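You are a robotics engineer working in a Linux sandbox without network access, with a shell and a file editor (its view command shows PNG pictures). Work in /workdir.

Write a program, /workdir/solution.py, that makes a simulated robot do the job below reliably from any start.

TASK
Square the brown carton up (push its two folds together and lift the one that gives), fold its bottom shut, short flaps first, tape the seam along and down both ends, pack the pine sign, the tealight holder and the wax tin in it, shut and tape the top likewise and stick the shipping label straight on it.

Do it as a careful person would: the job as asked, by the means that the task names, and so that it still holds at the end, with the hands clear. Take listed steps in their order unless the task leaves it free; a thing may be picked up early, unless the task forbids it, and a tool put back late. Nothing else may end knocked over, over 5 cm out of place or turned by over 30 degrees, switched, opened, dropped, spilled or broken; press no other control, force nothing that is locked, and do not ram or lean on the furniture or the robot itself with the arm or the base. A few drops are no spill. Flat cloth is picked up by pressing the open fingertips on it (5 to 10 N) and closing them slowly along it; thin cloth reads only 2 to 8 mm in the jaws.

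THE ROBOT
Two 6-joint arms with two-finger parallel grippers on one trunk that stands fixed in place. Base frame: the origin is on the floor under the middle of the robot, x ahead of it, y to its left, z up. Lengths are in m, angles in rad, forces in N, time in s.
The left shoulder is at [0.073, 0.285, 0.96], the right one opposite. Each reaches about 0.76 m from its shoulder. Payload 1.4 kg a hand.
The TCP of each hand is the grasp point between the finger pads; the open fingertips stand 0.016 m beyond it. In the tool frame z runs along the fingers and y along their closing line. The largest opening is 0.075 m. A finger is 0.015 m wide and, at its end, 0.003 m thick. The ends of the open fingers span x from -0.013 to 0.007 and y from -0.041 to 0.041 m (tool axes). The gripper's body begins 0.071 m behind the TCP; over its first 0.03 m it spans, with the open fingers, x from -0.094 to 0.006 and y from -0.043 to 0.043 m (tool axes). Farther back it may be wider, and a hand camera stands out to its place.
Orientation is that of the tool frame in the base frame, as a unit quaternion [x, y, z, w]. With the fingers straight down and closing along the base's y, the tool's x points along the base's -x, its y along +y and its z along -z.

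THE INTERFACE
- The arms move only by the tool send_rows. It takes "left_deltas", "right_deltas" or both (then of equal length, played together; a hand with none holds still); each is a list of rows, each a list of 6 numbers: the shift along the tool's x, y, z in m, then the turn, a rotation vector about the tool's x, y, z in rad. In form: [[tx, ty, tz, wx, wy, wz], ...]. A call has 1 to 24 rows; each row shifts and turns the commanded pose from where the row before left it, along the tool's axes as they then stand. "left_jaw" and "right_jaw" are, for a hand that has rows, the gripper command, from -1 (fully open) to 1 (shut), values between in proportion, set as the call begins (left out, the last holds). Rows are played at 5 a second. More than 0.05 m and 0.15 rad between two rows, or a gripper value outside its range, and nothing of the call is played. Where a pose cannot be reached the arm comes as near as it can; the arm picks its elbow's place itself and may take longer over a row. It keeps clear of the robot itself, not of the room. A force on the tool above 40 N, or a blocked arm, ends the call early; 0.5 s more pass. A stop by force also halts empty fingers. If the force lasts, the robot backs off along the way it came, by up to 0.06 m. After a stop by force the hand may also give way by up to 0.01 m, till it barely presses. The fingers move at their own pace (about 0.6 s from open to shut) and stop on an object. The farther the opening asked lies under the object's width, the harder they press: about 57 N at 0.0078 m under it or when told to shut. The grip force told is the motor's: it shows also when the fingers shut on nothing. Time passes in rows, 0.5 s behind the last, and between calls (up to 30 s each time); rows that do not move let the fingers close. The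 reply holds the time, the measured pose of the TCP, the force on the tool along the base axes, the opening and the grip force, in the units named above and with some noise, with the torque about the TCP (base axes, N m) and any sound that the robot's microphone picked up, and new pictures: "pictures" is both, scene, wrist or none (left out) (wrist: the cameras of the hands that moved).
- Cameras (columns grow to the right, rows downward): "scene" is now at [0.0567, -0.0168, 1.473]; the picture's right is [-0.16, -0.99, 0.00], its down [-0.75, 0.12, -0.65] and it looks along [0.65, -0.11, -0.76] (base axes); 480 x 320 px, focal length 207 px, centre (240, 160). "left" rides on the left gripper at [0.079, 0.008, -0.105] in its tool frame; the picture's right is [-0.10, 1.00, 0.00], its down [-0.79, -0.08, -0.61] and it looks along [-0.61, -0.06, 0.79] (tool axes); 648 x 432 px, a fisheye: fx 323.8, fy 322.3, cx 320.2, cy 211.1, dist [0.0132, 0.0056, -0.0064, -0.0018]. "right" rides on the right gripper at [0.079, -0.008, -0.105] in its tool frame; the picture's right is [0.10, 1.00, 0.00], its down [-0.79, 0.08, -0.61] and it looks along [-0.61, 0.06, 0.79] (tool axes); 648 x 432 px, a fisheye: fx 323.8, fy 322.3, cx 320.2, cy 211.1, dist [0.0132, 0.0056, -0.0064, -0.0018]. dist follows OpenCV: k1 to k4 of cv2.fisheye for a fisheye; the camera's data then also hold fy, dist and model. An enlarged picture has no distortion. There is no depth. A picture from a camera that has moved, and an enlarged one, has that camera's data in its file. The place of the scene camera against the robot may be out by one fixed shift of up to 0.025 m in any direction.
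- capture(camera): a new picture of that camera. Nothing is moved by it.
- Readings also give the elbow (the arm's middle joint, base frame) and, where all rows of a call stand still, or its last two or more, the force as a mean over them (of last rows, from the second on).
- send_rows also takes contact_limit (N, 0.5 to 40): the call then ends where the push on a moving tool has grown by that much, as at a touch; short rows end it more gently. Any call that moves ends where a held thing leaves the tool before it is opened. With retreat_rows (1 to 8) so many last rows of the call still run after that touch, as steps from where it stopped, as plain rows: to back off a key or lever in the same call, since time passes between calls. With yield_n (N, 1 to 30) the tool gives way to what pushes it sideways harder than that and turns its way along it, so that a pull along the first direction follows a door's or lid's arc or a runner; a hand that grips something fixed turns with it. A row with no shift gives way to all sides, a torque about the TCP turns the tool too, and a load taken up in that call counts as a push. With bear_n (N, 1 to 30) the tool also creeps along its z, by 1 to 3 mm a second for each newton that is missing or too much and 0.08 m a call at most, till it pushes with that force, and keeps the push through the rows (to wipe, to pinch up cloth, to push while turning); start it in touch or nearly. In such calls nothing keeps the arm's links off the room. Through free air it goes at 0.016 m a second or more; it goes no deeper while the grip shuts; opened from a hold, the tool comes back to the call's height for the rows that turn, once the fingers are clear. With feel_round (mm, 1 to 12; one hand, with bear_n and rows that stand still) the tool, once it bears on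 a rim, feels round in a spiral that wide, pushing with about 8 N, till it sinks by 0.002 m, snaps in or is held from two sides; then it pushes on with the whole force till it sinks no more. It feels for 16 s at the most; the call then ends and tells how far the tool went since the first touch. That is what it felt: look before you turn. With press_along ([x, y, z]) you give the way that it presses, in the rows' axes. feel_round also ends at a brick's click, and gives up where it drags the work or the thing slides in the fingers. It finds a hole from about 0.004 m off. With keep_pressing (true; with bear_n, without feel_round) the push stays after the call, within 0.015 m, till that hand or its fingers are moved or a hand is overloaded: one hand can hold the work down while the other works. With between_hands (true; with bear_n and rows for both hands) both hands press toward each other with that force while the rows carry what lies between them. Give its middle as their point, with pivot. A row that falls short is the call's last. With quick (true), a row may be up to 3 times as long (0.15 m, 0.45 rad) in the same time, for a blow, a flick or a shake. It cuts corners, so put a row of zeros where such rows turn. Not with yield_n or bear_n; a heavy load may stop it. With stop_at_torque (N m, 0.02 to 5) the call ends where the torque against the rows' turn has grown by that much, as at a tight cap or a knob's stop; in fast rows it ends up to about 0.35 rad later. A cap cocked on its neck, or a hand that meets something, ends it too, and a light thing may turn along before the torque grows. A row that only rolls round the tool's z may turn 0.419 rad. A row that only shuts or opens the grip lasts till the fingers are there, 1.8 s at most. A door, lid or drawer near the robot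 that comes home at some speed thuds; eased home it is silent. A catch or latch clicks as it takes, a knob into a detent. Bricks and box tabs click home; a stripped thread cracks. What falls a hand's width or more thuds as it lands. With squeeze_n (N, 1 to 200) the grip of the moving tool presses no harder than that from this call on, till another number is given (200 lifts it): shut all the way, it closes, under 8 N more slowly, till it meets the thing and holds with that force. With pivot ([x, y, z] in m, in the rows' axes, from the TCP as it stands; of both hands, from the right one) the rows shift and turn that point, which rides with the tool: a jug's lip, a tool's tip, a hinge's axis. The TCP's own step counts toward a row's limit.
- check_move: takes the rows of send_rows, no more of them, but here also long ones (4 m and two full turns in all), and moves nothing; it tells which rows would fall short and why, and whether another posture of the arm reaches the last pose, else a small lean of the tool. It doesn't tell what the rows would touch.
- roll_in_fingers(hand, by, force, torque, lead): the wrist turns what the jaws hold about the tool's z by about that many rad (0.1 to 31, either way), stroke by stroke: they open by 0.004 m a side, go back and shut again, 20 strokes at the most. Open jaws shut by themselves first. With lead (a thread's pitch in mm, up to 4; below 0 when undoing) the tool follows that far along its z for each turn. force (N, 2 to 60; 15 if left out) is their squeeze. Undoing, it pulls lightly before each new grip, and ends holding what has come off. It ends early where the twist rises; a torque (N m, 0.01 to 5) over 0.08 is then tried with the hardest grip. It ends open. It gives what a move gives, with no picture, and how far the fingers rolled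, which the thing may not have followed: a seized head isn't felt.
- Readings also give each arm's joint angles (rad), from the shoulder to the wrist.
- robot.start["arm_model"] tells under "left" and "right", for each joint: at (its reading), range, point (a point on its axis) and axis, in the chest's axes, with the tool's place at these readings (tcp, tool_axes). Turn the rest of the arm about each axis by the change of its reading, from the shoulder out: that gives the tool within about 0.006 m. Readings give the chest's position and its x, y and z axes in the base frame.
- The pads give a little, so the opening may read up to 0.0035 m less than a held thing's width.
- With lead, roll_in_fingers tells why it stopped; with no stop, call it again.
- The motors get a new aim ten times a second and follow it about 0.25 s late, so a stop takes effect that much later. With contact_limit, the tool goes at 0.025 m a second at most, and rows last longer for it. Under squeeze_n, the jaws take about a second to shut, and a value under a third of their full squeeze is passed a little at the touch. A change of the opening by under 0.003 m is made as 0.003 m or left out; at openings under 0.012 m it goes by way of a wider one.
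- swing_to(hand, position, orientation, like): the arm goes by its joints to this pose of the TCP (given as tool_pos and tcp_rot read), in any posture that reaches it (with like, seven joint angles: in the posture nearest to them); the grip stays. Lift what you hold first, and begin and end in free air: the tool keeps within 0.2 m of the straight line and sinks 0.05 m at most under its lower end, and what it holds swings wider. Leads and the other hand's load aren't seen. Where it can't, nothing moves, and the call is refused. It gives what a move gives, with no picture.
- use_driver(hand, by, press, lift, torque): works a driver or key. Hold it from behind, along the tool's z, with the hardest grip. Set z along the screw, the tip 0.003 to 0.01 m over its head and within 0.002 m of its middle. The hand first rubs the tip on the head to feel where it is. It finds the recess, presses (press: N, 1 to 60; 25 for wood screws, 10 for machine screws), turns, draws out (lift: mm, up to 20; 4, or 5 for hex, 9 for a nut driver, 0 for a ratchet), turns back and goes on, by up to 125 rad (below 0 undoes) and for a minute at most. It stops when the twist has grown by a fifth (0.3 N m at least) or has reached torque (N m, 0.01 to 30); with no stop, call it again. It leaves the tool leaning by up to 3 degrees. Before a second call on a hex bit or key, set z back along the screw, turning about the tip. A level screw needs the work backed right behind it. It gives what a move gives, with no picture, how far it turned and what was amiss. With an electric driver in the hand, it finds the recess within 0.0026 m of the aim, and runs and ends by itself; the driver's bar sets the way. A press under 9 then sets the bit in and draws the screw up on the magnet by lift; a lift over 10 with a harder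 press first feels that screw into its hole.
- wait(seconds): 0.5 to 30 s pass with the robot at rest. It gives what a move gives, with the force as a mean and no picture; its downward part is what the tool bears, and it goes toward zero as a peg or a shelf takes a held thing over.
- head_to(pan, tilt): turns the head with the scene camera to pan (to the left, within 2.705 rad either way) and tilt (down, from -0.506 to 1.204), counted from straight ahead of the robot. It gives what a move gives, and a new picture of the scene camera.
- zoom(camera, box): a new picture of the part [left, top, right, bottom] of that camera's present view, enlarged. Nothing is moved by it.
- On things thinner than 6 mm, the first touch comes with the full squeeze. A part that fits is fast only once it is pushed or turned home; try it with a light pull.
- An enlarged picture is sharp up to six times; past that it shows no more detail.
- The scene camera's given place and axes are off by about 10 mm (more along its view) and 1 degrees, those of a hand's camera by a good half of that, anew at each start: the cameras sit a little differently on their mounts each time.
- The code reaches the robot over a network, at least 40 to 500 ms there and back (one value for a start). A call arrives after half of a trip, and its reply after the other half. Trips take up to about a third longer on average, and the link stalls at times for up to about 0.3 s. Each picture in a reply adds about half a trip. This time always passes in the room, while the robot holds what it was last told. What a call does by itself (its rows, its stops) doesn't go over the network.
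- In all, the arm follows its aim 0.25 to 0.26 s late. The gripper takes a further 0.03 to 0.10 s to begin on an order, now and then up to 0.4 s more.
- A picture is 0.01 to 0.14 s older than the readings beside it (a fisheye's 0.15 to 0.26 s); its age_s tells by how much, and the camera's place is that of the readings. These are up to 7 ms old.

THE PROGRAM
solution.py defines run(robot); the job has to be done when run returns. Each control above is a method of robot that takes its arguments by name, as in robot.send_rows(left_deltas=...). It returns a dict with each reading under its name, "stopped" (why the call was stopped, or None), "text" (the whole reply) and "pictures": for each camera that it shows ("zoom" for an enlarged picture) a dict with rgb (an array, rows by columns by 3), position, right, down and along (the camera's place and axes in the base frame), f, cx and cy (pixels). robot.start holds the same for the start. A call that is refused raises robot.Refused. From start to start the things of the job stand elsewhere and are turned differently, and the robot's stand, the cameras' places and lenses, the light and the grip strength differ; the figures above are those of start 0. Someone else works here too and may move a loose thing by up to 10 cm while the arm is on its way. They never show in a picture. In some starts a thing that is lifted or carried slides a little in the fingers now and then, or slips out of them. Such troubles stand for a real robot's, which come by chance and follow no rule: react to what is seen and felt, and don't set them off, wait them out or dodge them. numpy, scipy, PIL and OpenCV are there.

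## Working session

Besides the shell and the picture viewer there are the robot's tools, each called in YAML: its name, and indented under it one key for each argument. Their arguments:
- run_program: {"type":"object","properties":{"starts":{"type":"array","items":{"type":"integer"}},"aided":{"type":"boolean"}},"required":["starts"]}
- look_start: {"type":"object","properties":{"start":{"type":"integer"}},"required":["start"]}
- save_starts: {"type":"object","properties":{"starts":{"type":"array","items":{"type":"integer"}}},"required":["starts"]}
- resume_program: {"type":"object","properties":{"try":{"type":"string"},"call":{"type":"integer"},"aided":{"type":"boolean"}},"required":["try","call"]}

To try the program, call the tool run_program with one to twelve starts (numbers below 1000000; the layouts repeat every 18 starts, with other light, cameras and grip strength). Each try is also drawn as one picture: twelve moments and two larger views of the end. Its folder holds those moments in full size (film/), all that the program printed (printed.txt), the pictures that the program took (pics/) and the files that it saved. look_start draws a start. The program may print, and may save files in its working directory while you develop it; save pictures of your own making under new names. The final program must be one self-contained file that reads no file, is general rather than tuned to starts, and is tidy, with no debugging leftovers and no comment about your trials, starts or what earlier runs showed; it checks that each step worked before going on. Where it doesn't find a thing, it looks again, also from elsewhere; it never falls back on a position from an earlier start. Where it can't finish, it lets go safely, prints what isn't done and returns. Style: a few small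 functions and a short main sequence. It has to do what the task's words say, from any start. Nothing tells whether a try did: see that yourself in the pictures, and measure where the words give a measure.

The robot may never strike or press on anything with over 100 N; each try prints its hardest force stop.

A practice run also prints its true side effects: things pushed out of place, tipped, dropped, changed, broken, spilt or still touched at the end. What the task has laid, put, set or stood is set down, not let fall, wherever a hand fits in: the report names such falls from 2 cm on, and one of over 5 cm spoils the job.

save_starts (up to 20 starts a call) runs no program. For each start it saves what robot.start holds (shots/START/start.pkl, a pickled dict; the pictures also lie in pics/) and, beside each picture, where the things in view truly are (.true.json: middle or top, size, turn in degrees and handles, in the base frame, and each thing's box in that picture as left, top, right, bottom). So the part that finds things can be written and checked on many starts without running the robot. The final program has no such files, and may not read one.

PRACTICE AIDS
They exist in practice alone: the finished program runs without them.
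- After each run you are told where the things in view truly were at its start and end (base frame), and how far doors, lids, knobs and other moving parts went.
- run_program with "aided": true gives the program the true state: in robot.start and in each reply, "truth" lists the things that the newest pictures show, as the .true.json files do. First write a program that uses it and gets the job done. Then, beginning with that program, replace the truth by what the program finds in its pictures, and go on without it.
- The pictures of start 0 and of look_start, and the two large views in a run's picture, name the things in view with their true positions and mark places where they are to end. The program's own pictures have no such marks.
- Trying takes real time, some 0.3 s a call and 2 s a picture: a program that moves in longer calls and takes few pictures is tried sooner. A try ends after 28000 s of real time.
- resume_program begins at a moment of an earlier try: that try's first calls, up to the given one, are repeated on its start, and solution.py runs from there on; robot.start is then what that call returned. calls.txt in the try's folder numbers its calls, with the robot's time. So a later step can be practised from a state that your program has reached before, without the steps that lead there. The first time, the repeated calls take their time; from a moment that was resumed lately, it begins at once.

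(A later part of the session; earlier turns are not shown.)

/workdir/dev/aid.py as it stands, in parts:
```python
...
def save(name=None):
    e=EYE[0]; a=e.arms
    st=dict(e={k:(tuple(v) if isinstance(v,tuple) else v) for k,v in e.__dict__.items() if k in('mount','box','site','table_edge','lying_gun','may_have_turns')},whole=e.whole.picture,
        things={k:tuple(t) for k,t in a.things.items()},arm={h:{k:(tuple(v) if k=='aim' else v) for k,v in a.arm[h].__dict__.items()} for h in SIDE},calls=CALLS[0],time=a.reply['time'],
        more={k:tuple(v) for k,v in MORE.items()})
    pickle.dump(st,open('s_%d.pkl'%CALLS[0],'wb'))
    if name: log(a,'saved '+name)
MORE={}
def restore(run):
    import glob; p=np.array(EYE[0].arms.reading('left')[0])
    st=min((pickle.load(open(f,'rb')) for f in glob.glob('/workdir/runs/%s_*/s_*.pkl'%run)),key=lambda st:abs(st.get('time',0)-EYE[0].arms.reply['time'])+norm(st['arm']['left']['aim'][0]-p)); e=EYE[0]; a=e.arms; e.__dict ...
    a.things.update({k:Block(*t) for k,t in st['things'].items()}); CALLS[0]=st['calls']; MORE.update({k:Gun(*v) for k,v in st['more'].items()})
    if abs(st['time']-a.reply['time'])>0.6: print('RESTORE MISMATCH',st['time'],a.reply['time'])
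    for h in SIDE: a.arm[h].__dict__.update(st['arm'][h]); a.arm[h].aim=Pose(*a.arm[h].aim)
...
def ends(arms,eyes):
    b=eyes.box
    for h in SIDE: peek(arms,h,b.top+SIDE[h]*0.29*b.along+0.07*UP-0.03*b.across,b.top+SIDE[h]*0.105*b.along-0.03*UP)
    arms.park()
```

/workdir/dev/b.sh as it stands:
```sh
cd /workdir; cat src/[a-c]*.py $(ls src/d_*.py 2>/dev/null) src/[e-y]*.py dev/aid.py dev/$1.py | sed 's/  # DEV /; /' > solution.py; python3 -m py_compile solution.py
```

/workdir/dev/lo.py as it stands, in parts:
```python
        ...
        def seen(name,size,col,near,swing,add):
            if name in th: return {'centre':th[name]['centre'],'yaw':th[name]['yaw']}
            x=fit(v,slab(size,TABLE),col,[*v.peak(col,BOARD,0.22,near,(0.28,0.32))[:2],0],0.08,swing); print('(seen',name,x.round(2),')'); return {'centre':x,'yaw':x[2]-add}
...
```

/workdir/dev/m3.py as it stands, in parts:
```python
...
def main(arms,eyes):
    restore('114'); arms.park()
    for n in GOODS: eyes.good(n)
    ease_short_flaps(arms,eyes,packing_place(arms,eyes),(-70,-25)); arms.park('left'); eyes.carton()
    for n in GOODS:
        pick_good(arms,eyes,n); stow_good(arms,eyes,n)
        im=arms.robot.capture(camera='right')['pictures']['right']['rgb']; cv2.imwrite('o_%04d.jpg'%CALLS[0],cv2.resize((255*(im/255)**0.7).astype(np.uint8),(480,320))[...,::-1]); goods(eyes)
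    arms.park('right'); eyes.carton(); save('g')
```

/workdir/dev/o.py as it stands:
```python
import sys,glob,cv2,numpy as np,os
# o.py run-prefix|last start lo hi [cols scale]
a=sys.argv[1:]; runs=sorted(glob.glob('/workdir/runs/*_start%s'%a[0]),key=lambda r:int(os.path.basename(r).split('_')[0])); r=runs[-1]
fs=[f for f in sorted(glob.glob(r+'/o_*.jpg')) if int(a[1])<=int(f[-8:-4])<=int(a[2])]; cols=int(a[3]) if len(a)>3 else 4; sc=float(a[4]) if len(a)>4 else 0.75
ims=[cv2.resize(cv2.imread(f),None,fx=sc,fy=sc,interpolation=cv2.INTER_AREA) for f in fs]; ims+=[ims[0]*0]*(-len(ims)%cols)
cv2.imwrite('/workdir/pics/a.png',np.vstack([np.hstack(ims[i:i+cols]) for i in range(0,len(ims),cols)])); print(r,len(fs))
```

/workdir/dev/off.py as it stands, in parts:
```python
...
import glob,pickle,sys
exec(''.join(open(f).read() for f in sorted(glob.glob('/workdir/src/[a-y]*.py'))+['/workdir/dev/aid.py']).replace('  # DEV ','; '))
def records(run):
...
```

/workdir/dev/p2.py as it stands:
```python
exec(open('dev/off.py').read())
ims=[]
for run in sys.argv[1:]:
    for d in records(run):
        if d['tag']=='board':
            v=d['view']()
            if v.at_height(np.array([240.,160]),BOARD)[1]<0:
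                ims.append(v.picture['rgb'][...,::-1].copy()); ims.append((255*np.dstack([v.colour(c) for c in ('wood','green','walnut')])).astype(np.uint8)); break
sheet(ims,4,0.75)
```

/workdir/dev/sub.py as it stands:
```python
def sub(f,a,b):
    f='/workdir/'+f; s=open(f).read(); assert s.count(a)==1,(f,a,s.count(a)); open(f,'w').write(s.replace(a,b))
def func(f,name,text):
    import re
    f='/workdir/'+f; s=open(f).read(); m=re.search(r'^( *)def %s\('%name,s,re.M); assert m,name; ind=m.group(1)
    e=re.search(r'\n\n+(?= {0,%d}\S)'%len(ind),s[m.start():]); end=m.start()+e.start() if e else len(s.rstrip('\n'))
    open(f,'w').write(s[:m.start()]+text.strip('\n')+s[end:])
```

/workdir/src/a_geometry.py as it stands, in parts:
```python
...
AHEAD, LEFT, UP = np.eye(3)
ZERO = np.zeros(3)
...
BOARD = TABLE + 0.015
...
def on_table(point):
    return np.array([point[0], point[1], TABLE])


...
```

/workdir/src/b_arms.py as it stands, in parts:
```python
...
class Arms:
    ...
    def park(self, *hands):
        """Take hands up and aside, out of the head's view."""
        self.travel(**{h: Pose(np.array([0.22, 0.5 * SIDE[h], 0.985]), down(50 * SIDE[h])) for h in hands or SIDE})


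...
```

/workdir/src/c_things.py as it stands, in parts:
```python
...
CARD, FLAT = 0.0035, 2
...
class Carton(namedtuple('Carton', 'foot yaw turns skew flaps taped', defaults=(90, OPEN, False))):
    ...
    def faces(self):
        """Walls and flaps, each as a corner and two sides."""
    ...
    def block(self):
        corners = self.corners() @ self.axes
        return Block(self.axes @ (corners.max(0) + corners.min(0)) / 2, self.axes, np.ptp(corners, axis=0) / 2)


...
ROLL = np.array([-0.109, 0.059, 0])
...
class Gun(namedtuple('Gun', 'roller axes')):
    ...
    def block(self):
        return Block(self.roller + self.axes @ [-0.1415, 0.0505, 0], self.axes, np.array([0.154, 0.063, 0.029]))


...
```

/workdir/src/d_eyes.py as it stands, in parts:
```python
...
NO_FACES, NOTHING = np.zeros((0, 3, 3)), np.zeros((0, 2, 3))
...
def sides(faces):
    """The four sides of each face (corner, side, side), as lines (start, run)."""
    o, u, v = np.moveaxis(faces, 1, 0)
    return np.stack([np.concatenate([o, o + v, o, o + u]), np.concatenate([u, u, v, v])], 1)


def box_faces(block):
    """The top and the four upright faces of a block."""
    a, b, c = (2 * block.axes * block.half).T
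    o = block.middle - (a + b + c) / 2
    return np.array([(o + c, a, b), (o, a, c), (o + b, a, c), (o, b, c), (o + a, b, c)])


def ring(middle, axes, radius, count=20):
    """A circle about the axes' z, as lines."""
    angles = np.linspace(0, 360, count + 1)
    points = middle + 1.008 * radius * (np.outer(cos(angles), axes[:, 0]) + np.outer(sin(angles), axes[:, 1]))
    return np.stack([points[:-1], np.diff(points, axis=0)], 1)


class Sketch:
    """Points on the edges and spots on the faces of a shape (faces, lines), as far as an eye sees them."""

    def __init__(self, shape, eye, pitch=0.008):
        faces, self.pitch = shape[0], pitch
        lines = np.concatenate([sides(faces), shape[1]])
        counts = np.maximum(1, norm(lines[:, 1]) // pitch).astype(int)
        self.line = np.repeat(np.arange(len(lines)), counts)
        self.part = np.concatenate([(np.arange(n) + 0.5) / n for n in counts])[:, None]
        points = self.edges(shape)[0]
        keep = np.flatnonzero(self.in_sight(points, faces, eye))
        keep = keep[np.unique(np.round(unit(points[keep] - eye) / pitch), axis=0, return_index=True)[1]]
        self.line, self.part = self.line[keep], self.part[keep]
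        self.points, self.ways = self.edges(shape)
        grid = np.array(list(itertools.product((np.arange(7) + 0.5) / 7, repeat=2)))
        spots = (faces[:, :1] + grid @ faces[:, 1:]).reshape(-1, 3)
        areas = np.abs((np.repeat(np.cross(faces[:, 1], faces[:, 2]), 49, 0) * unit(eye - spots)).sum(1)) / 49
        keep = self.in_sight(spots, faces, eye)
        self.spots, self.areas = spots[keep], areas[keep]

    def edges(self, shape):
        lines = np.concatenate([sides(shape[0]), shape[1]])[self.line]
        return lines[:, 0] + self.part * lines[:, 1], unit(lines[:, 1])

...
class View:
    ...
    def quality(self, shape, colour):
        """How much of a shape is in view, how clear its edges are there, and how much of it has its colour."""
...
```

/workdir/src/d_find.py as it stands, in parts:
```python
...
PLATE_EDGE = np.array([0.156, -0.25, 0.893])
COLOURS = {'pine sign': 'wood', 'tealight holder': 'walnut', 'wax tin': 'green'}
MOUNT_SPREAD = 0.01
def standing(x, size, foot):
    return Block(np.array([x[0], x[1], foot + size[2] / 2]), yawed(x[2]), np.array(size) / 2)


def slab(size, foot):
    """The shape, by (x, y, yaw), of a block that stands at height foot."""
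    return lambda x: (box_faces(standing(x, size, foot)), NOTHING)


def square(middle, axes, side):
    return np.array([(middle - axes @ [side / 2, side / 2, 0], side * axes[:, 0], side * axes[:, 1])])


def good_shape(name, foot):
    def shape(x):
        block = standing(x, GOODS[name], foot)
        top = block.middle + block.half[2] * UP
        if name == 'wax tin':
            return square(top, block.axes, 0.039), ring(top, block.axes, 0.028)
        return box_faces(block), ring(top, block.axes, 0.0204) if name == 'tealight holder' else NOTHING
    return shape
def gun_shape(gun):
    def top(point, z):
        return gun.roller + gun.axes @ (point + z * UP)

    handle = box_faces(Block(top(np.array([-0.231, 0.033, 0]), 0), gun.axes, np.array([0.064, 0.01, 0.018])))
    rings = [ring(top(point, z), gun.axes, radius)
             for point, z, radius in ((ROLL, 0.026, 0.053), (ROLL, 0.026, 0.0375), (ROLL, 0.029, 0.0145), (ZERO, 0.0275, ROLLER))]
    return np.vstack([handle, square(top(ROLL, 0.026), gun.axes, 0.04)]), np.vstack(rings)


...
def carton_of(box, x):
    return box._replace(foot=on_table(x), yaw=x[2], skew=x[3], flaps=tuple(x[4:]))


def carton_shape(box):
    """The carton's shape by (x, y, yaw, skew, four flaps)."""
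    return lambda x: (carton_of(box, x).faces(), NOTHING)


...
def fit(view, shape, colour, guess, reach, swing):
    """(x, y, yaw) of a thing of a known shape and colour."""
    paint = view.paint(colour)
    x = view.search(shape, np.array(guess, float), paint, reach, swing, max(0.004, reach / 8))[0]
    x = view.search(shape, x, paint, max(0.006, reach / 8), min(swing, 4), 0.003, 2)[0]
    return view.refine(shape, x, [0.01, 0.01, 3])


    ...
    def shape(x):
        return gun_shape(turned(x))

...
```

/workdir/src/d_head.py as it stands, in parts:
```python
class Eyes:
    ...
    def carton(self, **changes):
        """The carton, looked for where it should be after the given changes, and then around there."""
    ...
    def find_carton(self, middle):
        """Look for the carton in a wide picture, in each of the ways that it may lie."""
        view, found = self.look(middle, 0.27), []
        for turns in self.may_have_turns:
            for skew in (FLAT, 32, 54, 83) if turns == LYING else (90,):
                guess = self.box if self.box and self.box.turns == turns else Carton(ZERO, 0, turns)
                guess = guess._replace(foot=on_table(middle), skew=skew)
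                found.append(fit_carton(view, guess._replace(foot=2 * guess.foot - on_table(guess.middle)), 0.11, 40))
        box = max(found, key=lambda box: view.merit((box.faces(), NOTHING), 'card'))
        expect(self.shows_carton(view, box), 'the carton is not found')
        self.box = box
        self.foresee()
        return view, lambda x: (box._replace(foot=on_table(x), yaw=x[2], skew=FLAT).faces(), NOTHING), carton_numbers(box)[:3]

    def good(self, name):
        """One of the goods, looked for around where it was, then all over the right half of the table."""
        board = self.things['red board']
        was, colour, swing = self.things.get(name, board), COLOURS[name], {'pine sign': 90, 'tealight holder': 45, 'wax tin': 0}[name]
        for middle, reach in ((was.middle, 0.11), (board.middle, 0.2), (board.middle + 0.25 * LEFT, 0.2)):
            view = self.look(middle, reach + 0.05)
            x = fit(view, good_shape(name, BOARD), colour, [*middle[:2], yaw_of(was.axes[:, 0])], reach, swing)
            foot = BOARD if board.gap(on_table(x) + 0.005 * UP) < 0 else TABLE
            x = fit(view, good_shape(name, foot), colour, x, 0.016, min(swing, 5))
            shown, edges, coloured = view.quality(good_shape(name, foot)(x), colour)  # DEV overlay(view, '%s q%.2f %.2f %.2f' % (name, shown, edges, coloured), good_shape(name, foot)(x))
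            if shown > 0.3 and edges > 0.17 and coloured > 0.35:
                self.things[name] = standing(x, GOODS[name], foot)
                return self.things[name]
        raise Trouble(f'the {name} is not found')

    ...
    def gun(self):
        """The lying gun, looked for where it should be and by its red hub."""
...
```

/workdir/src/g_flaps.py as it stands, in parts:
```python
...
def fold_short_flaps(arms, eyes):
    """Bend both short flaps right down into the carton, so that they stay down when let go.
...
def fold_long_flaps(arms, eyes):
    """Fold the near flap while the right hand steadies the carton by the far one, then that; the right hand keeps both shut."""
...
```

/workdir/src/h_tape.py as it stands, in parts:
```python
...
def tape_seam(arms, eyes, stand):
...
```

View /workdir/pics/a.png

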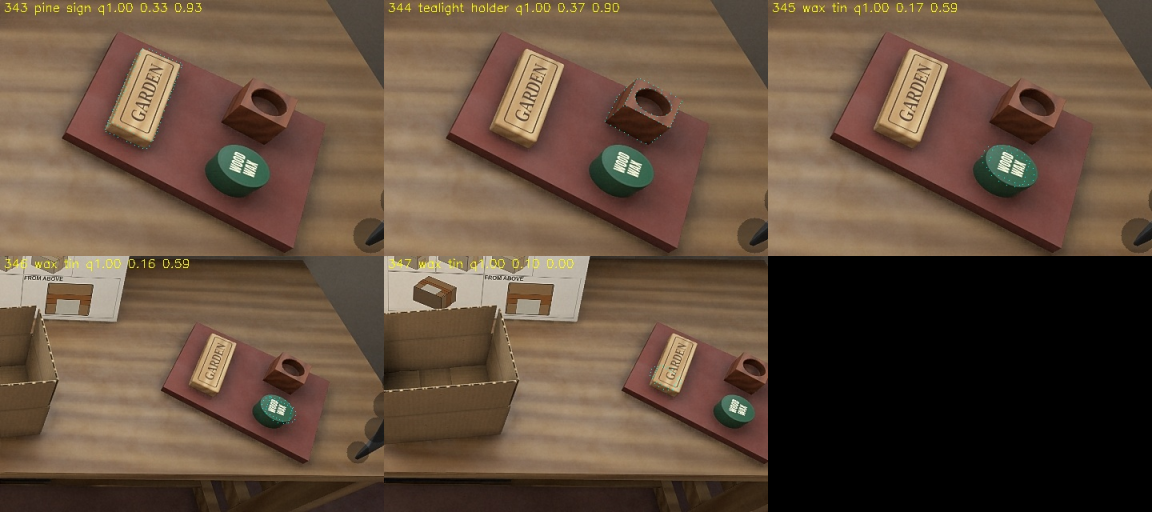

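```bash
cd /workdir && python3 - <<'E'
exec(open('/workdir/dev/sub.py').read())
sub('src/d_find.py',"COLOURS = {'pine sign': 'wood', 'tealight holder': 'walnut', 'wax tin': 'green'}","Looks = namedtuple('Looks', 'colour swing edges')\nLOOKS = {'pine sign': Looks('wood', 90, 0.17), 'tealight holder': Looks('walnut', 45, 0.17), 'wax tin': Looks('green', 0, 0.08)}")
sub('src/d_head.py',"was, colour, swing = self.things.get(name, board), COLOURS[name], {'pine sign': 90, 'tealight holder': 45, 'wax tin': 0}[name]","was, (colour, swing, clear) = self.things.get(name, board), LOOKS[name]")
sub('src/d_head.py','edges > 0.17 and','edges > clear and')
E
sh dev/b.sh m3
```

```text
(no output)
```

resume_program:
  try: "114_start4"
  call: 341
  aided: true

```text
start 4: the program ran to its end; ended at 680 s after 41 calls; force stops 0; side effects: none; picture: runs/119_start4/film.png
truly, at the start (base frame, m): pine sign middle [0.517, -0.491, 0.764], turned -33.0 degrees; brown carton inside top [0.453, -0.12, 0.818], turned -94.0 degrees; tealight holder middle [0.49, -0.618, 0.775], turned -39.0 degrees; wax tin middle [0.409, -0.562, 0.769], turned -35.0 degrees; shipping label middle [0.588, 0.34, 0.83], turned -95.0 degrees; brown carton left bottom flap middle [0.415, -0.087, 0.748], turned to 0.0 degrees (shut 90.0, open 0.0); brown carton front bottom flap middle [0.409, -0.117, 0.742], turned to 0.0 degrees (shut 90.0, open 0.0); brown carton left wall middle [0.499, -0.093, 0.748], turned to 2.0 degrees (shut 90.0, open 0.0); brown carton back bottom flap middle [0.399, -0.266, 0.751], turned to 0.0 degrees (shut 90.0, open 0.0); red work board middle [0.477, -0.548, 0.747], turned -35.0 degrees; brown carton right bottom flap middle [0.4, -0.297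, 0.744], turned to -0.0 degrees (shut 90.0, open 0.0); brown carton left top flap middle [0.584, -0.099, 0.748], turned to 0.0 degrees (shut 90.0, open 0.0); brown carton back wall middle [0.487, -0.272, 0.751], turned to 178.0 degrees (shut 90.0, open 0.0); red tape gun middle [0.504, 0.207, 0.784], turned -5.0 degrees; black work board middle [0.516, 0.274, 0.747], turned -95.0 degrees
truly, at the end (base frame, m): brown carton middle [0.521, -0.073, 0.792], turned -89.0 degrees; pine sign middle [0.479, -0.074, 0.757], turned 90.0 degrees; brown carton inside top [0.445, -0.074, 0.748], turned -89.0 degrees; tealight holder middle [0.49, -0.618, 0.775], turned -39.0 degrees; wax tin middle [0.409, -0.562, 0.769], turned -35.0 degrees; shipping label middle [0.588, 0.34, 0.83], turned -95.0 degrees; brown carton front top flap middle [0.521, -0.073, 0.881], turned to 1.0 degrees (shut 90.0, open 0.0); brown carton back top flap middle [0.369, -0.074, 0.882], turned to 1.1 degrees (shut 90.0, open 0.0); brown carton right top flap middle [0.447, -0.198, 0.873], turned to -27.1 degrees (shut 90.0, open 0.0); brown carton left top flap middle [0.443, 0.05, 0.873], turned to -27.2 degrees (shut 90.0, open 0.0); brown carton back wall middle [0.368, -0.075, 0.793], turned to 89.7 degrees (shut 90.0, open 0.0); brown carton right wall middle [0.446, -0.181, 0.793], turned to 90.3 degrees (shut 90.0, open 0.0); brown carton left wall middle [0.443, 0.033, 0.793], turned to 90.3 degrees (shut 90.0, open 0.0); brown carton front bottom flap middle [0.483, -0.074, 0.742], turned to 90.2 degrees (shut 90.0, open 0.0); brown carton back bottom flap middle [0.406, -0.074, 0.742], turned to 89.8 degrees (shut 90.0, open 0.0); brown carton right bottom flap middle [0.446, -0.142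, 0.746], turned to 89.9 degrees (shut 90.0, open 0.0)
truly, parts that move: brown carton left bottom flap turns from 90 (shut) to 0 (open) degrees: 0 at the start, 0 to 89.9 on the way, 89.9 at the end; brown carton front bottom flap turns from 90 (shut) to 0 (open) degrees: 0 at the start, 0 to 90.2 on the way, 90.2 at the end; brown carton left wall turns from 90 (shut) to 0 (open) degrees: 2 at the start, 2 to 90.3 on the way, 90.3 at the end; brown carton back bottom flap turns from 90 (shut) to 0 (open) degrees: 0 at the start, 0 to 89.9 on the way, 89.8 at the end; brown carton right bottom flap turns from 90 (shut) to 0 (open) degrees: -0 at the start, -0 to 89.9 on the way, 89.9 at the end; brown carton left top flap turns from 90 (shut) to 0 (open) degrees: 0 at the start, -70 to 0 on the way, -27.2 at the end; brown carton back wall turns from 90 (shut) to 0 (open) degrees: 178 at the start, 89.7 to 178 on the way, 89.7 at the end; brown carton right top flap turns from 90 (shut) to 0 (open) degrees: -0 at the start, -71.2 to -0 on the way, -27.1 at the end
 602 #345 > ease_short_flaps
 602 #346 BOX 3 (0.441 -0.028) y5 a90[ 6 -1 -2 -1] ?
 636 #358 BOX 3 (0.446 -0.076) y1 a90[  6  -1 -25 -24]
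 636 #358 > pick_good
 649 #364 > stow_good
 660 #370  .stow_ R(-4 -2 -13)F(1 0 2) T 3 (0.445 -0.074) y1 a90[  1   1 -27 -27]
 664 #372  .stow_ R(1 -4 -5)F(4 3 1) T 3 (0.445 -0.074) y1 a90[  1   1 -27 -27]
 667 #374  .stow_ R(-1 -5 -13)F(-1 -1 2) T 3 (0.445 -0.074) y1 a90[  1   1 -27 -27]
 674 #377  .stow_ R(-1 3 1)F(0 1 -5) T 3 (0.445 -0.074) y1 a90[  1   1 -27 -27]
    pine (32 2) y90 t0 z[0.747, 0.766]
 674 #378 > pick_good
 674 #381 TROUBLE the tealight holder is not found
```

```bash
cd /workdir && python3 dev/o.py 4 358 999 4 0.8
```

```text
/workdir/runs/119_start4 13
```

View /workdir/pics/a.png

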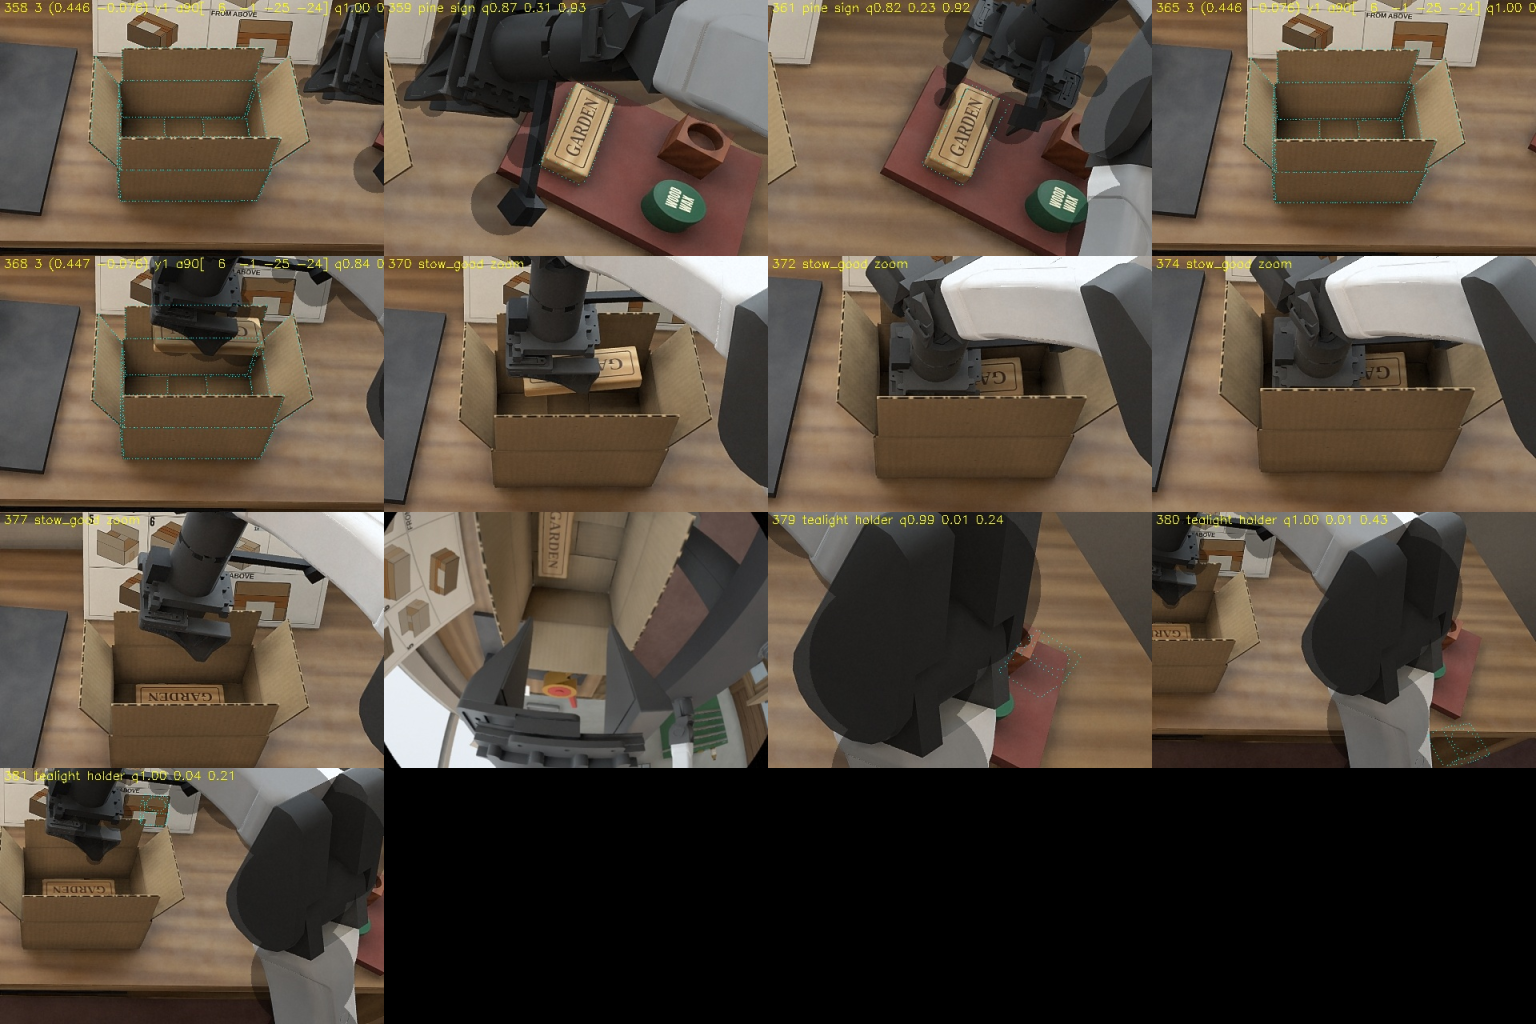

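```bash
cd /workdir && sed -i "s/    restore('114'); arms.park()/    restore('119')/; /for n in GOODS: eyes.good(n)/d; /ease_short/d; s/    for n in GOODS:$/    for n in list(GOODS)[1:]:\n        arms.park('right')/" dev/m3.py && cat dev/m3.py && sh dev/b.sh m3
```

```text
TRACE={'stow_good'}; SHOW='zoom'; FORCES=True
def goods(eyes):
    print('   ',' '.join('%s %s y%.0f t%.0f z%s'%(n[:4],fmt(1000*(np.array(t['centre'])-eyes.box.foot)[:2]),t['yaw'],t['tilt'],t['foot_top_z']) for n,t in eyes.th().items() if n in GOODS))
def main(arms,eyes):
    restore('119')
    for n in list(GOODS)[1:]:
        arms.park('right')
        pick_good(arms,eyes,n); stow_good(arms,eyes,n)
        im=arms.robot.capture(camera='right')['pictures']['right']['rgb']; cv2.imwrite('o_%04d.jpg'%CALLS[0],cv2.resize((255*(im/255)**0.7).astype(np.uint8),(480,320))[...,::-1]); goods(eyes)
    arms.park('right'); eyes.carton(); save('g')
```

resume_program:
  try: "119_start4"
  call: 37
  aided: true

```text
start 4: the program ran to its end; ended at 93 s after 10 calls; force stops 0; side effects: order holder is still touched; picture: runs/120_start4/film.png
truly, at the start (base frame, m): pine sign middle [0.517, -0.491, 0.764], turned -33.0 degrees; brown carton inside top [0.453, -0.12, 0.818], turned -94.0 degrees; tealight holder middle [0.49, -0.618, 0.775], turned -39.0 degrees; wax tin middle [0.409, -0.562, 0.769], turned -35.0 degrees; shipping label middle [0.588, 0.34, 0.83], turned -95.0 degrees; brown carton left bottom flap middle [0.415, -0.087, 0.748], turned to 0.0 degrees (shut 90.0, open 0.0); brown carton front bottom flap middle [0.409, -0.117, 0.742], turned to 0.0 degrees (shut 90.0, open 0.0); brown carton left wall middle [0.499, -0.093, 0.748], turned to 2.0 degrees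 (shut 90.0, open 0.0); brown carton back bottom flap middle [0.399, -0.266, 0.751], turned to 0.0 degrees (shut 90.0, open 0.0); red work board middle [0.477, -0.548, 0.747], turned -35.0 degrees; brown carton right bottom flap middle [0.4, -0.297, 0.744], turned to -0.0 degrees (shut 90.0, open 0.0); brown carton left top flap middle [0.584, -0.099, 0.748], turned to 0.0 degrees (shut 90.0, open 0.0); brown carton back wall middle [0.487, -0.272, 0.751], turned to 178.0 degrees (shut 90.0, open 0.0); red tape gun middle [0.504, 0.207, 0.784], turned -5.0 degrees; black work board middle [0.516, 0.274, 0.747], turned -95.0 degrees
truly, at the end (base frame, m): pine sign middle [0.517, -0.491, 0.764], turned -33.0 degrees; brown carton inside top [0.453, -0.12, 0.818], turned -94.0 degrees; tealight holder middle [0.487, -0.617, 0.808], turned -38.0 degrees; wax tin middle [0.409, -0.562, 0.769], turned -35.0 degrees; shipping label middle [0.588, 0.34, 0.83], turned -95.0 degrees; red work board middle [0.477, -0.548, 0.747], turned -35.0 degrees; red tape gun middle [0.433, 0.413, 0.784], turned -77.0 degrees; brown carton right wall middle [0.485, -0.303, 0.744], turned to 2.0 degrees (shut 90.0, open 0.0); brown carton right bottom flap middle [0.4, -0.297, 0.744], turned to -0.0 degrees (shut 90.0, open 0.0); brown carton back wall middle [0.487, -0.272, 0.751], turned to 178.0 degrees (shut 90.0, open 0.0); brown carton back top flap middle [0.576, -0.278, 0.751], turned to 0.0 degrees (shut 90.0, open 0.0); brown carton back bottom flap middle [0.399, -0.266, 0.751], turned to 0.0 degrees (shut 90.0, open 0.0); black work board middle [0.516, 0.274, 0.747], turned -95.0 degrees
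truly, parts that move: brown carton left bottom flap turns from 90 (shut) to 0 (open) degrees: 0 at the start, 0 to 0 on the way, 0 at the end; brown carton front bottom flap turns from 90 (shut) to 0 (open) degrees: 0 at the start, 0 to 0 on the way, 0 at the end; brown carton left wall turns from 90 (shut) to 0 (open) degrees: 2 at the start, 2 to 2 on the way, 2 at the end; brown carton back bottom flap turns from 90 (shut) to 0 (open) degrees: 0 at the start, 0 to 0 on the way, 0 at the end; brown carton right bottom flap turns from 90 (shut) to 0 (open) degrees: -0 at the start, -0 to -0 on the way, -0 at the end; brown carton left top flap turns from 90 (shut) to 0 (open) degrees: 0 at the start, 0 to 0 on the way, 0 at the end; brown carton back wall turns from 90 (shut) to 0 (open) degrees: 178 at the start, 178 to 178 on the way, 178 at the end; brown carton back top flap turns from 90 (shut) to 0 (open) degrees: 0 at the start, 0 to 0 on the way, 0 at the end
RESTORE MISMATCH 601.7 73.2
  75 #346 > pick_good
  87 #352 > stow_good
  87 #353 BOX 3 (0.414 -0.054) y-2 a90[-33  -9 110  24] TRUE 0 (0.498 -0.123) y-4 a2 Q 1.00 0.08 0.56
  87 #354 BOX 3 (0.404 -0.125) y-2 a90[-30 -15   1  90] TRUE 0 (0.498 -0.123) y-4 a2 Q 1.00 0.11 0.79
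  87 #354 TROUBLE the carton is not found
```

resume_program:
  try: "119_start4"
  call: 378
  aided: true

```text
start 4: the program ran to its end; ended at 790 s after 52 calls; force stops 0; side effects: none; picture: runs/121_start4/film.png
truly, at the start (base frame, m): pine sign middle [0.517, -0.491, 0.764], turned -33.0 degrees; brown carton inside top [0.453, -0.12, 0.818], turned -94.0 degrees; tealight holder middle [0.49, -0.618, 0.775], turned -39.0 degrees; wax tin middle [0.409, -0.562, 0.769], turned -35.0 degrees; shipping label middle [0.588, 0.34, 0.83], turned -95.0 degrees; brown carton left bottom flap middle [0.415, -0.087, 0.748], turned to 0.0 degrees (shut 90.0, open 0.0); brown carton front bottom flap middle [0.409, -0.117, 0.742], turned to 0.0 degrees (shut 90.0, open 0.0); brown carton left wall middle [0.499, -0.093, 0.748], turned to 2.0 degrees (shut 90.0, open 0.0); brown carton back bottom flap middle [0.399, -0.266, 0.751], turned to 0.0 degrees (shut 90.0, open 0.0); red work board middle [0.477, -0.548, 0.747], turned -35.0 degrees; brown carton right bottom flap middle [0.4, -0.297, 0.744], turned to -0.0 degrees (shut 90.0, open 0.0); brown carton left top flap middle [0.584, -0.099, 0.748], turned to 0.0 degrees (shut 90.0, open 0.0); brown carton back wall middle [0.487, -0.272, 0.751], turned to 178.0 degrees (shut 90.0, open 0.0); red tape gun middle [0.504, 0.207, 0.784], turned -5.0 degrees; black work board middle [0.516, 0.274, 0.747], turned -95.0 degrees
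truly, at the end (base frame, m): brown carton middle [0.522, -0.073, 0.792], turned -89.0 degrees; pine sign middle [0.479, -0.074, 0.757], turned 90.0 degrees; tealight holder middle [0.415, -0.071, 0.764], turned -177.0 degrees; wax tin middle [0.483, -0.073, 0.78], turned 90.0 degrees; shipping label middle [0.588, 0.34, 0.83], turned -95.0 degrees; red tape gun middle [0.424, 0.407, 0.784], turned -77.0 degrees; red work board middle [0.477, -0.548, 0.747], turned -35.0 degrees; brown carton right top flap middle [0.447, -0.198, 0.873], turned to -27.1 degrees (shut 90.0, open 0.0); brown carton right wall middle [0.446, -0.181, 0.793], turned to 90.3 degrees (shut 90.0, open 0.0)
truly, parts that move: brown carton left bottom flap turns from 90 (shut) to 0 (open) degrees: 0 at the start, 0 to 89.9 on the way, 89.8 at the end; brown carton front bottom flap turns from 90 (shut) to 0 (open) degrees: 0 at the start, 0 to 90.2 on the way, 90.2 at the end; brown carton left wall turns from 90 (shut) to 0 (open) degrees: 2 at the start, 2 to 90.3 on the way, 90.3 at the end; brown carton back bottom flap turns from 90 (shut) to 0 (open) degrees: 0 at the start, 0 to 89.9 on the way, 89.8 at the end; brown carton right bottom flap turns from 90 (shut) to 0 (open) degrees: -0 at the start, -0 to 89.9 on the way, 89.8 at the end; brown carton left top flap turns from 90 (shut) to 0 (open) degrees: 0 at the start, -70 to 0 on the way, -27.2 at the end; brown carton back wall turns from 90 (shut) to 0 (open) degrees: 178 at the start, 89.7 to 178 on the way, 89.7 at the end; brown carton right top flap turns from 90 (shut) to 0 (open) degrees: -0 at the start, -71.2 to -0 on the way, -27.1 at the end
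RESTORE MISMATCH 673.7 674.5
 683 #380 > pick_good
 704 #389 > stow_good
 704 #390 BOX 3 (0.446 -0.076) y1 a90[  6  -1 -25 -24] ?
 718 #395  .stow_ R(5 2 -13)F(-1 -2 3) T 3 (0.445 -0.074) y1 a90[  1   1 -27 -27]
 722 #397  .stow_ R(2 -10 -13)F(-13 -7 0) T 3 (0.445 -0.074) y1 a90[  1   1 -27 -27]
 725 #399  .stow_ R(-1 -4 -16)F(1 0 4) T 3 (0.445 -0.074) y1 a90[  1   1 -27 -27]
 732 #402  .stow_ R(-6 5 1)F(-2 1 -5) T 3 (0.445 -0.074) y1 a90[  1   0 -27 -27]
    pine (33 2) y90 t0 z[0.747, 0.766] teal (-31 6) y-176 t5 z[0.743, 0.788]
 741 #405 > pick_good
 751 #412 > stow_good
 763 #418  .stow_ R(-3 0 -13)F(2 1 2) T 3 (0.445 -0.074) y1 a90[  1   0 -27 -27]
 767 #420  .stow_ R(4 -1 -1)F(9 5 -2) T 3 (0.445 -0.074) y1 a90[  1   0 -25 -27]
 769 #422  .stow_ R(-3 -7 -14)F(0 0 3) T 3 (0.445 -0.074) y1 a90[  1   0 -27 -24]
 776 #425  .stow_ R(-3 1 0)F(0 2 -4) T 3 (0.445 -0.074) y1 a90[  1   0 -27 -27]
    pine (33 2) y90 t0 z[0.747, 0.766] teal (-31 5) y-177 t0 z[0.743, 0.784] wax  (37 3) y90 t0 z[0.766, 0.794]
 785 #429 saved g
```

```bash
cd /workdir && python3 dev/o.py 4 358 999 5 0.64
```

```text
/workdir/runs/121_start4 21
```

View /workdir/pics/a.png

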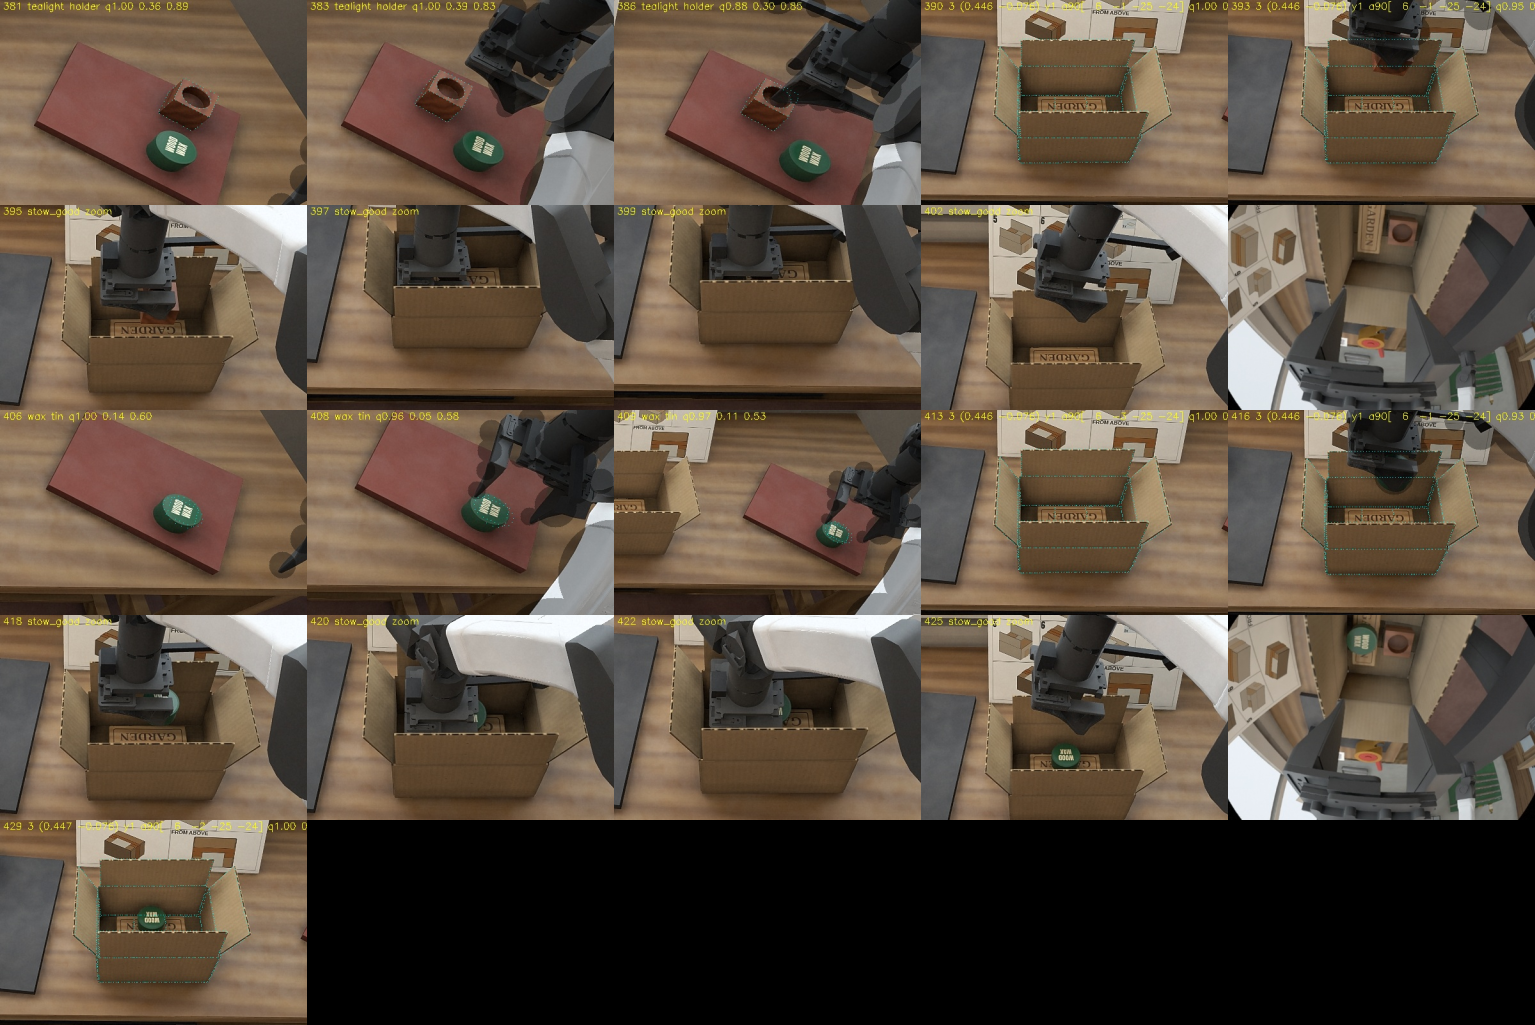

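```bash
cd /workdir && python3 - <<'E'
exec(open('/workdir/dev/sub.py').read())
import re,glob
sub('src/d_eyes.py','''        faces, self.pitch = shape[0], pitch
        lines = np.concatenate([sides(faces), shape[1]])
''','''        (faces, lines), self.pitch = shape, pitch
''')
sub('src/d_eyes.py','lines = np.concatenate([sides(shape[0]), shape[1]])[self.line]','lines = shape[1][self.line]')
sub('src/d_eyes.py','''def box_faces(block):''','''def solid(faces, lines=NOTHING):
    """A shape: its faces, and the lines at which edges are to be seen."""
    return faces, np.concatenate([sides(faces), lines])


def box_faces(block):''')
sub('src/d_eyes.py','spots on the faces of a shape (faces, lines), as','spots on the faces of a shape, as')
sub('src/d_find.py','return lambda x: (box_faces(standing(x, size, foot)), NOTHING)','return lambda x: solid(box_faces(standing(x, size, foot)))')
sub('src/d_find.py','''            return square(top, block.axes, 0.039), ring(top, block.axes, 0.028)
        return box_faces(block), ring(top, block.axes, 0.0204) if name == 'tealight holder' else NOTHING''','''            rim, height = ring(top, block.axes, 0.028, 16), 2 * block.half[2] * UP
            wall = np.concatenate([ring(top, block.axes, 0.027, 16), np.tile(-height, (16, 1, 1))], 1)
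            return np.vstack([wall, square(top, block.axes, 0.039)]), np.vstack([rim, rim - [height, ZERO]])
        return solid(box_faces(block), ring(top, block.axes, 0.0204) if name == 'tealight holder' else NOTHING)''')
sub('src/d_find.py','return np.vstack([handle, square(top(ROLL, 0.026), gun.axes, 0.04)]), np.vstack(rings)','return np.vstack([handle, square(top(ROLL, 0.026), gun.axes, 0.04)]), np.vstack([sides(handle), *rings])')
sub('src/d_find.py','return lambda x: (carton_of(box, x).faces(), NOTHING)','return lambda x: solid(carton_of(box, x).faces())')
sub('src/d_head.py','(box._replace(foot=on_table(x), yaw=x[2], skew=FLAT).faces(), NOTHING)','solid(box._replace(foot=on_table(x), yaw=x[2], skew=FLAT).faces())')
for f in ['src/d_head.py','dev/aid.py','dev/f2.py']:
    s=open(f).read(); s=re.sub(r'\((\w+\.faces\(\)), ?NOTHING\)',r'solid(\1)',s); open(f,'w').write(s)
open('dev/m3.py','w').write('''TRACE={'roll','fold'}; SHOW='zoom'; FORCES=False
def main(arms,eyes):
    restore('121')
    fold_short_flaps(arms,eyes); fold_long_flaps(arms,eyes); tape_seam(arms,eyes,MORE['stand']); arms.park(); eyes.carton(); save('h'); ends(arms,eyes)
''')
open('dev/p2.py','w').write('''exec(open('dev/off.py').read())
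for run in sys.argv[1:]:
    for d in records(run):
        if d['tag']=='good' and 'wax tin' in d['th']:
            v=d['view'](); t=d['th']['wax tin']; n='wax tin'; x=fit(v,good_shape(n,BOARD),'green',[t['centre'][0]+0.03,t['centre'][1]-0.02,0],0.11,0); x=fit(v,good_shape(n,BOARD),'green',x,0.016,0)
            print(d['call'],(1000*(x[:2]-t['centre'][:2])).round(),np.round(v.quality(good_shape(n,BOARD)(x),'green'),2))
''')
E
grep -n NOTHING src/*.py | cut -c1-150; python3 dev/p2.py 119 121; sh dev/b.sh m3
```

```text
src/d_eyes.py:3:NO_FACES, NOTHING = np.zeros((0, 3, 3)), np.zeros((0, 2, 3))
src/d_eyes.py:16:def solid(faces, lines=NOTHING):
src/d_find.py:32:        return solid(box_faces(block), ring(top, block.axes, 0.0204) if name == 'tealight holder' else NOTHING)
343 [ 2. -4.] [1.   0.33 0.77]
344 [ 1. -4.] [1.   0.32 0.76]
345 [ 2. -5.] [1.   0.32 0.79]
359 [ 3. -4.] [1.   0.3  0.77]
361 [ 2. -4.] [0.81 0.3  0.75]
379 [  8. -59.] [1.   0.01 0.08]
380 [  3. -56.] [1.   0.02 0.09]
381 [-71. -26.] [0.64 0.11 0.  ]
381 [ 2. -4.] [1.   0.31 0.78]
383 [ 1. -4.] [1.   0.32 0.76]
386 [ 2. -4.] [1.   0.32 0.78]
406 [ 3. -4.] [1.   0.3  0.77]
408 [ 3. -3.] [0.91 0.27 0.75]
409 [ 4. -5.] [0.92 0.26 0.71]
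```

```bash
cd /workdir && python3 - <<'E'
exec(open('/workdir/dev/sub.py').read())
sub('src/d_find.py',"Looks = namedtuple('Looks', 'colour swing edges')\nLOOKS = {'pine sign': Looks('wood', 90, 0.17), 'tealight holder': Looks('walnut', 45, 0.17), 'wax tin': Looks('green', 0, 0.08)}","COLOUR_AND_SWING = {'pine sign': ('wood', 90), 'tealight holder': ('walnut', 45), 'wax tin': ('green', 0)}")
sub('src/d_head.py',"was, (colour, swing, clear) = self.things.get(name, board), LOOKS[name]","was, (colour, swing) = self.things.get(name, board), COLOUR_AND_SWING[name]")
sub('src/d_head.py','edges > clear and coloured > 0.35','edges > 0.15 and coloured > 0.5')
E
sh dev/b.sh m3
```

```text
(no output)
```

resume_program:
  try: "121_start4"
  call: 429
  aided: true

```text
start 4: the program ran to its end; ended at 877 s after 47 calls; force stops 0; side effects: order carton back top is still touched; picture: runs/122_start4/film.png
truly, at the start (base frame, m): pine sign middle [0.517, -0.491, 0.764], turned -33.0 degrees; brown carton inside top [0.453, -0.12, 0.818], turned -94.0 degrees; tealight holder middle [0.49, -0.618, 0.775], turned -39.0 degrees; wax tin middle [0.409, -0.562, 0.769], turned -35.0 degrees; shipping label middle [0.588, 0.34, 0.83], turned -95.0 degrees; brown carton left bottom flap middle [0.415, -0.087, 0.748], turned to 0.0 degrees (shut 90.0, open 0.0); brown carton front bottom flap middle [0.409, -0.117, 0.742], turned to 0.0 degrees (shut 90.0, open 0.0); brown carton left wall middle [0.499, -0.093, 0.748], turned to 2.0 degrees (shut 90.0, open 0.0); brown carton back bottom flap middle [0.399, -0.266, 0.751], turned to 0.0 degrees (shut 90.0, open 0.0); red work board middle [0.477, -0.548, 0.747], turned -35.0 degrees; brown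 carton right bottom flap middle [0.4, -0.297, 0.744], turned to -0.0 degrees (shut 90.0, open 0.0); brown carton left top flap middle [0.584, -0.099, 0.748], turned to 0.0 degrees (shut 90.0, open 0.0); brown carton back wall middle [0.487, -0.272, 0.751], turned to 178.0 degrees (shut 90.0, open 0.0); red tape gun middle [0.504, 0.207, 0.784], turned -5.0 degrees; black work board middle [0.516, 0.274, 0.747], turned -95.0 degrees
truly, at the end (base frame, m): brown carton middle [0.532, -0.015, 0.792], turned -111.0 degrees; pine sign middle [0.49, 0.004, 0.757], turned 67.0 degrees; brown carton inside top [0.46, 0.013, 0.748], turned -111.0 degrees; wax tin middle [0.494, 0.004, 0.78], turned 66.0 degrees; shipping label middle [0.588, 0.34, 0.83], turned -95.0 degrees; brown carton back top flap middle [0.424, 0.027, 0.844], turned to 89.3 degrees (shut 90.0, open 0.0); brown carton right top flap middle [0.436, -0.051, 0.834], turned to 97.1 degrees (shut 90.0, open 0.0); brown carton left top flap middle [0.484, 0.077, 0.838], turned to 91.5 degrees (shut 90.0, open 0.0); brown carton back wall middle [0.388, 0.041, 0.792], turned to 89.8 degrees (shut 90.0, open 0.0); brown carton right wall middle [0.422, -0.087, 0.792], turned to 90.2 degrees (shut 90.0, open 0.0); brown carton front top flap middle [0.518, -0.009, 0.878], turned to 22.0 degrees (shut 90.0, open 0.0); brown carton left wall middle [0.498, 0.113, 0.792], turned to 90.2 degrees (shut 90.0, open 0.0); brown carton left bottom flap middle [0.484, 0.077, 0.745], turned to 89.7 degrees (shut 90.0, open 0.0); brown carton right bottom flap middle [0.436, -0.051, 0.745], turned to 89.7 degrees (shut 90.0, open 0.0); black work board middle [0.516, 0.274, 0.747], turned -95.0 degrees; carton leaflet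 middle [0.745, -0.124, 0.873], turned -92.0 degrees
truly, parts that move: brown carton left bottom flap turns from 90 (shut) to 0 (open) degrees: 0 at the start, 0 to 89.9 on the way, 89.7 at the end; brown carton front bottom flap turns from 90 (shut) to 0 (open) degrees: 0 at the start, 0 to 90.2 on the way, 90 at the end; brown carton left wall turns from 90 (shut) to 0 (open) degrees: 2 at the start, 2 to 90.3 on the way, 90.2 at the end; brown carton back bottom flap turns from 90 (shut) to 0 (open) degrees: 0 at the start, 0 to 90 on the way, 90 at the end; brown carton right bottom flap turns from 90 (shut) to 0 (open) degrees: -0 at the start, -0 to 89.9 on the way, 89.7 at the end; brown carton left top flap turns from 90 (shut) to 0 (open) degrees: 0 at the start, -27.2 to 169.1 on the way, 91.5 at the end; brown carton back wall turns from 90 (shut) to 0 (open) degrees: 178 at the start, 89.7 to 178 on the way, 89.8 at the end; brown carton back top flap turns from 90 (shut) to 0 (open) degrees: 1.1 at the start, 1 to 90.6 on the way, 89.3 at the end
 785 #429 > fold_short_flaps
 785 #430 BOX 3 (0.446 -0.076) y1 a90[  6  -2 -25 -24] ?
     #431 REACH right [ 0.448 -0.231  0.88 ] [-0.2  0.8  1.5  1.4  1.1 -2.1] [-0.07]
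     #434 REACH right [ 0.448 -0.224  0.883] [-0.2  0.8  1.5  1.4  1.1 -2.1] [-0.04]
 820 #444 BOX 3 (0.450 -0.073) y1 a90[ 4 -1 93 97]
 820 #444 > fold_long_flaps
 820 #444 > tow
 834 #451 BOX 3 (0.438 -0.010) y-25 a90[ 3 -5 96 93] TRUE 3 (0.429 -0.011) y-25 a90[ 1 -2 91 98] OFF 0 -5
 845 #455 BOX 3 (0.442 0.004) y-29 a90[  6  25 103  98] TRUE 3 (0.430 0.000) y-31 a90[ 1 24 91 98] OFF 0 -6
 850 #458  .fold L(4 0 0) R(6 -13 3) T 3 (0.430 0.000) y-31 a90[15 24 91 98] OFF 0 -6 0.010
 852 #460  .fold L(-5 0 -3) R(6 -13 4) T 3 (0.430 0.000) y-31 a90[37 24 91 98] OFF 0 -6 0.009
 854 #462  .fold L(1 5 0) R(6 -13 4) T 3 (0.430 0.000) y-31 a90[54 24 91 98] OFF 0 -6 0.009
 856 #464  .fold L(6 7 1) R(5 -12 3) T 3 (0.430 0.000) y-31 a90[69 24 91 98] OFF 0 -6 0.009
 858 #466  .fold L(-6 -1 2) R(4 -11 3) T 3 (0.430 0.000) y-31 a90[84 24 91 98] OFF 0 -6 0.009
 860 #468  .fold L(-3 -2 -4) R(3 -8 4) T 3 (0.430 0.000) y-31 a90[90 24 92 98] OFF -0 -6 0.008
 871 #474  .fold R(-5 19 -9) T 3 (0.459 0.014) y-21 a90[91 40 94 97]
 873 #475 TROUBLE the arm was stopped: stopped in row 4 (right hand): the held thing left the tool; the commanded pose is now the measured one
```

```bash
cd /workdir && python3 dev/o.py 4 440 999 4 0.8; sed -n '/^46[8-9]\|^47[0-9]/p' runs/122_start4/calls.txt | cut -c1-200
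```

```text
/workdir/runs/122_start4 12
468 860.5 s zoom
469 863.3 s send_rows
470 864.7 s send_rows
471 866.6 s send_rows
472 868.9 s send_rows
473 870.9 s send_rows
474 871.2 s zoom
475 873.3 s send_rows
476 876.3 s head_to
```

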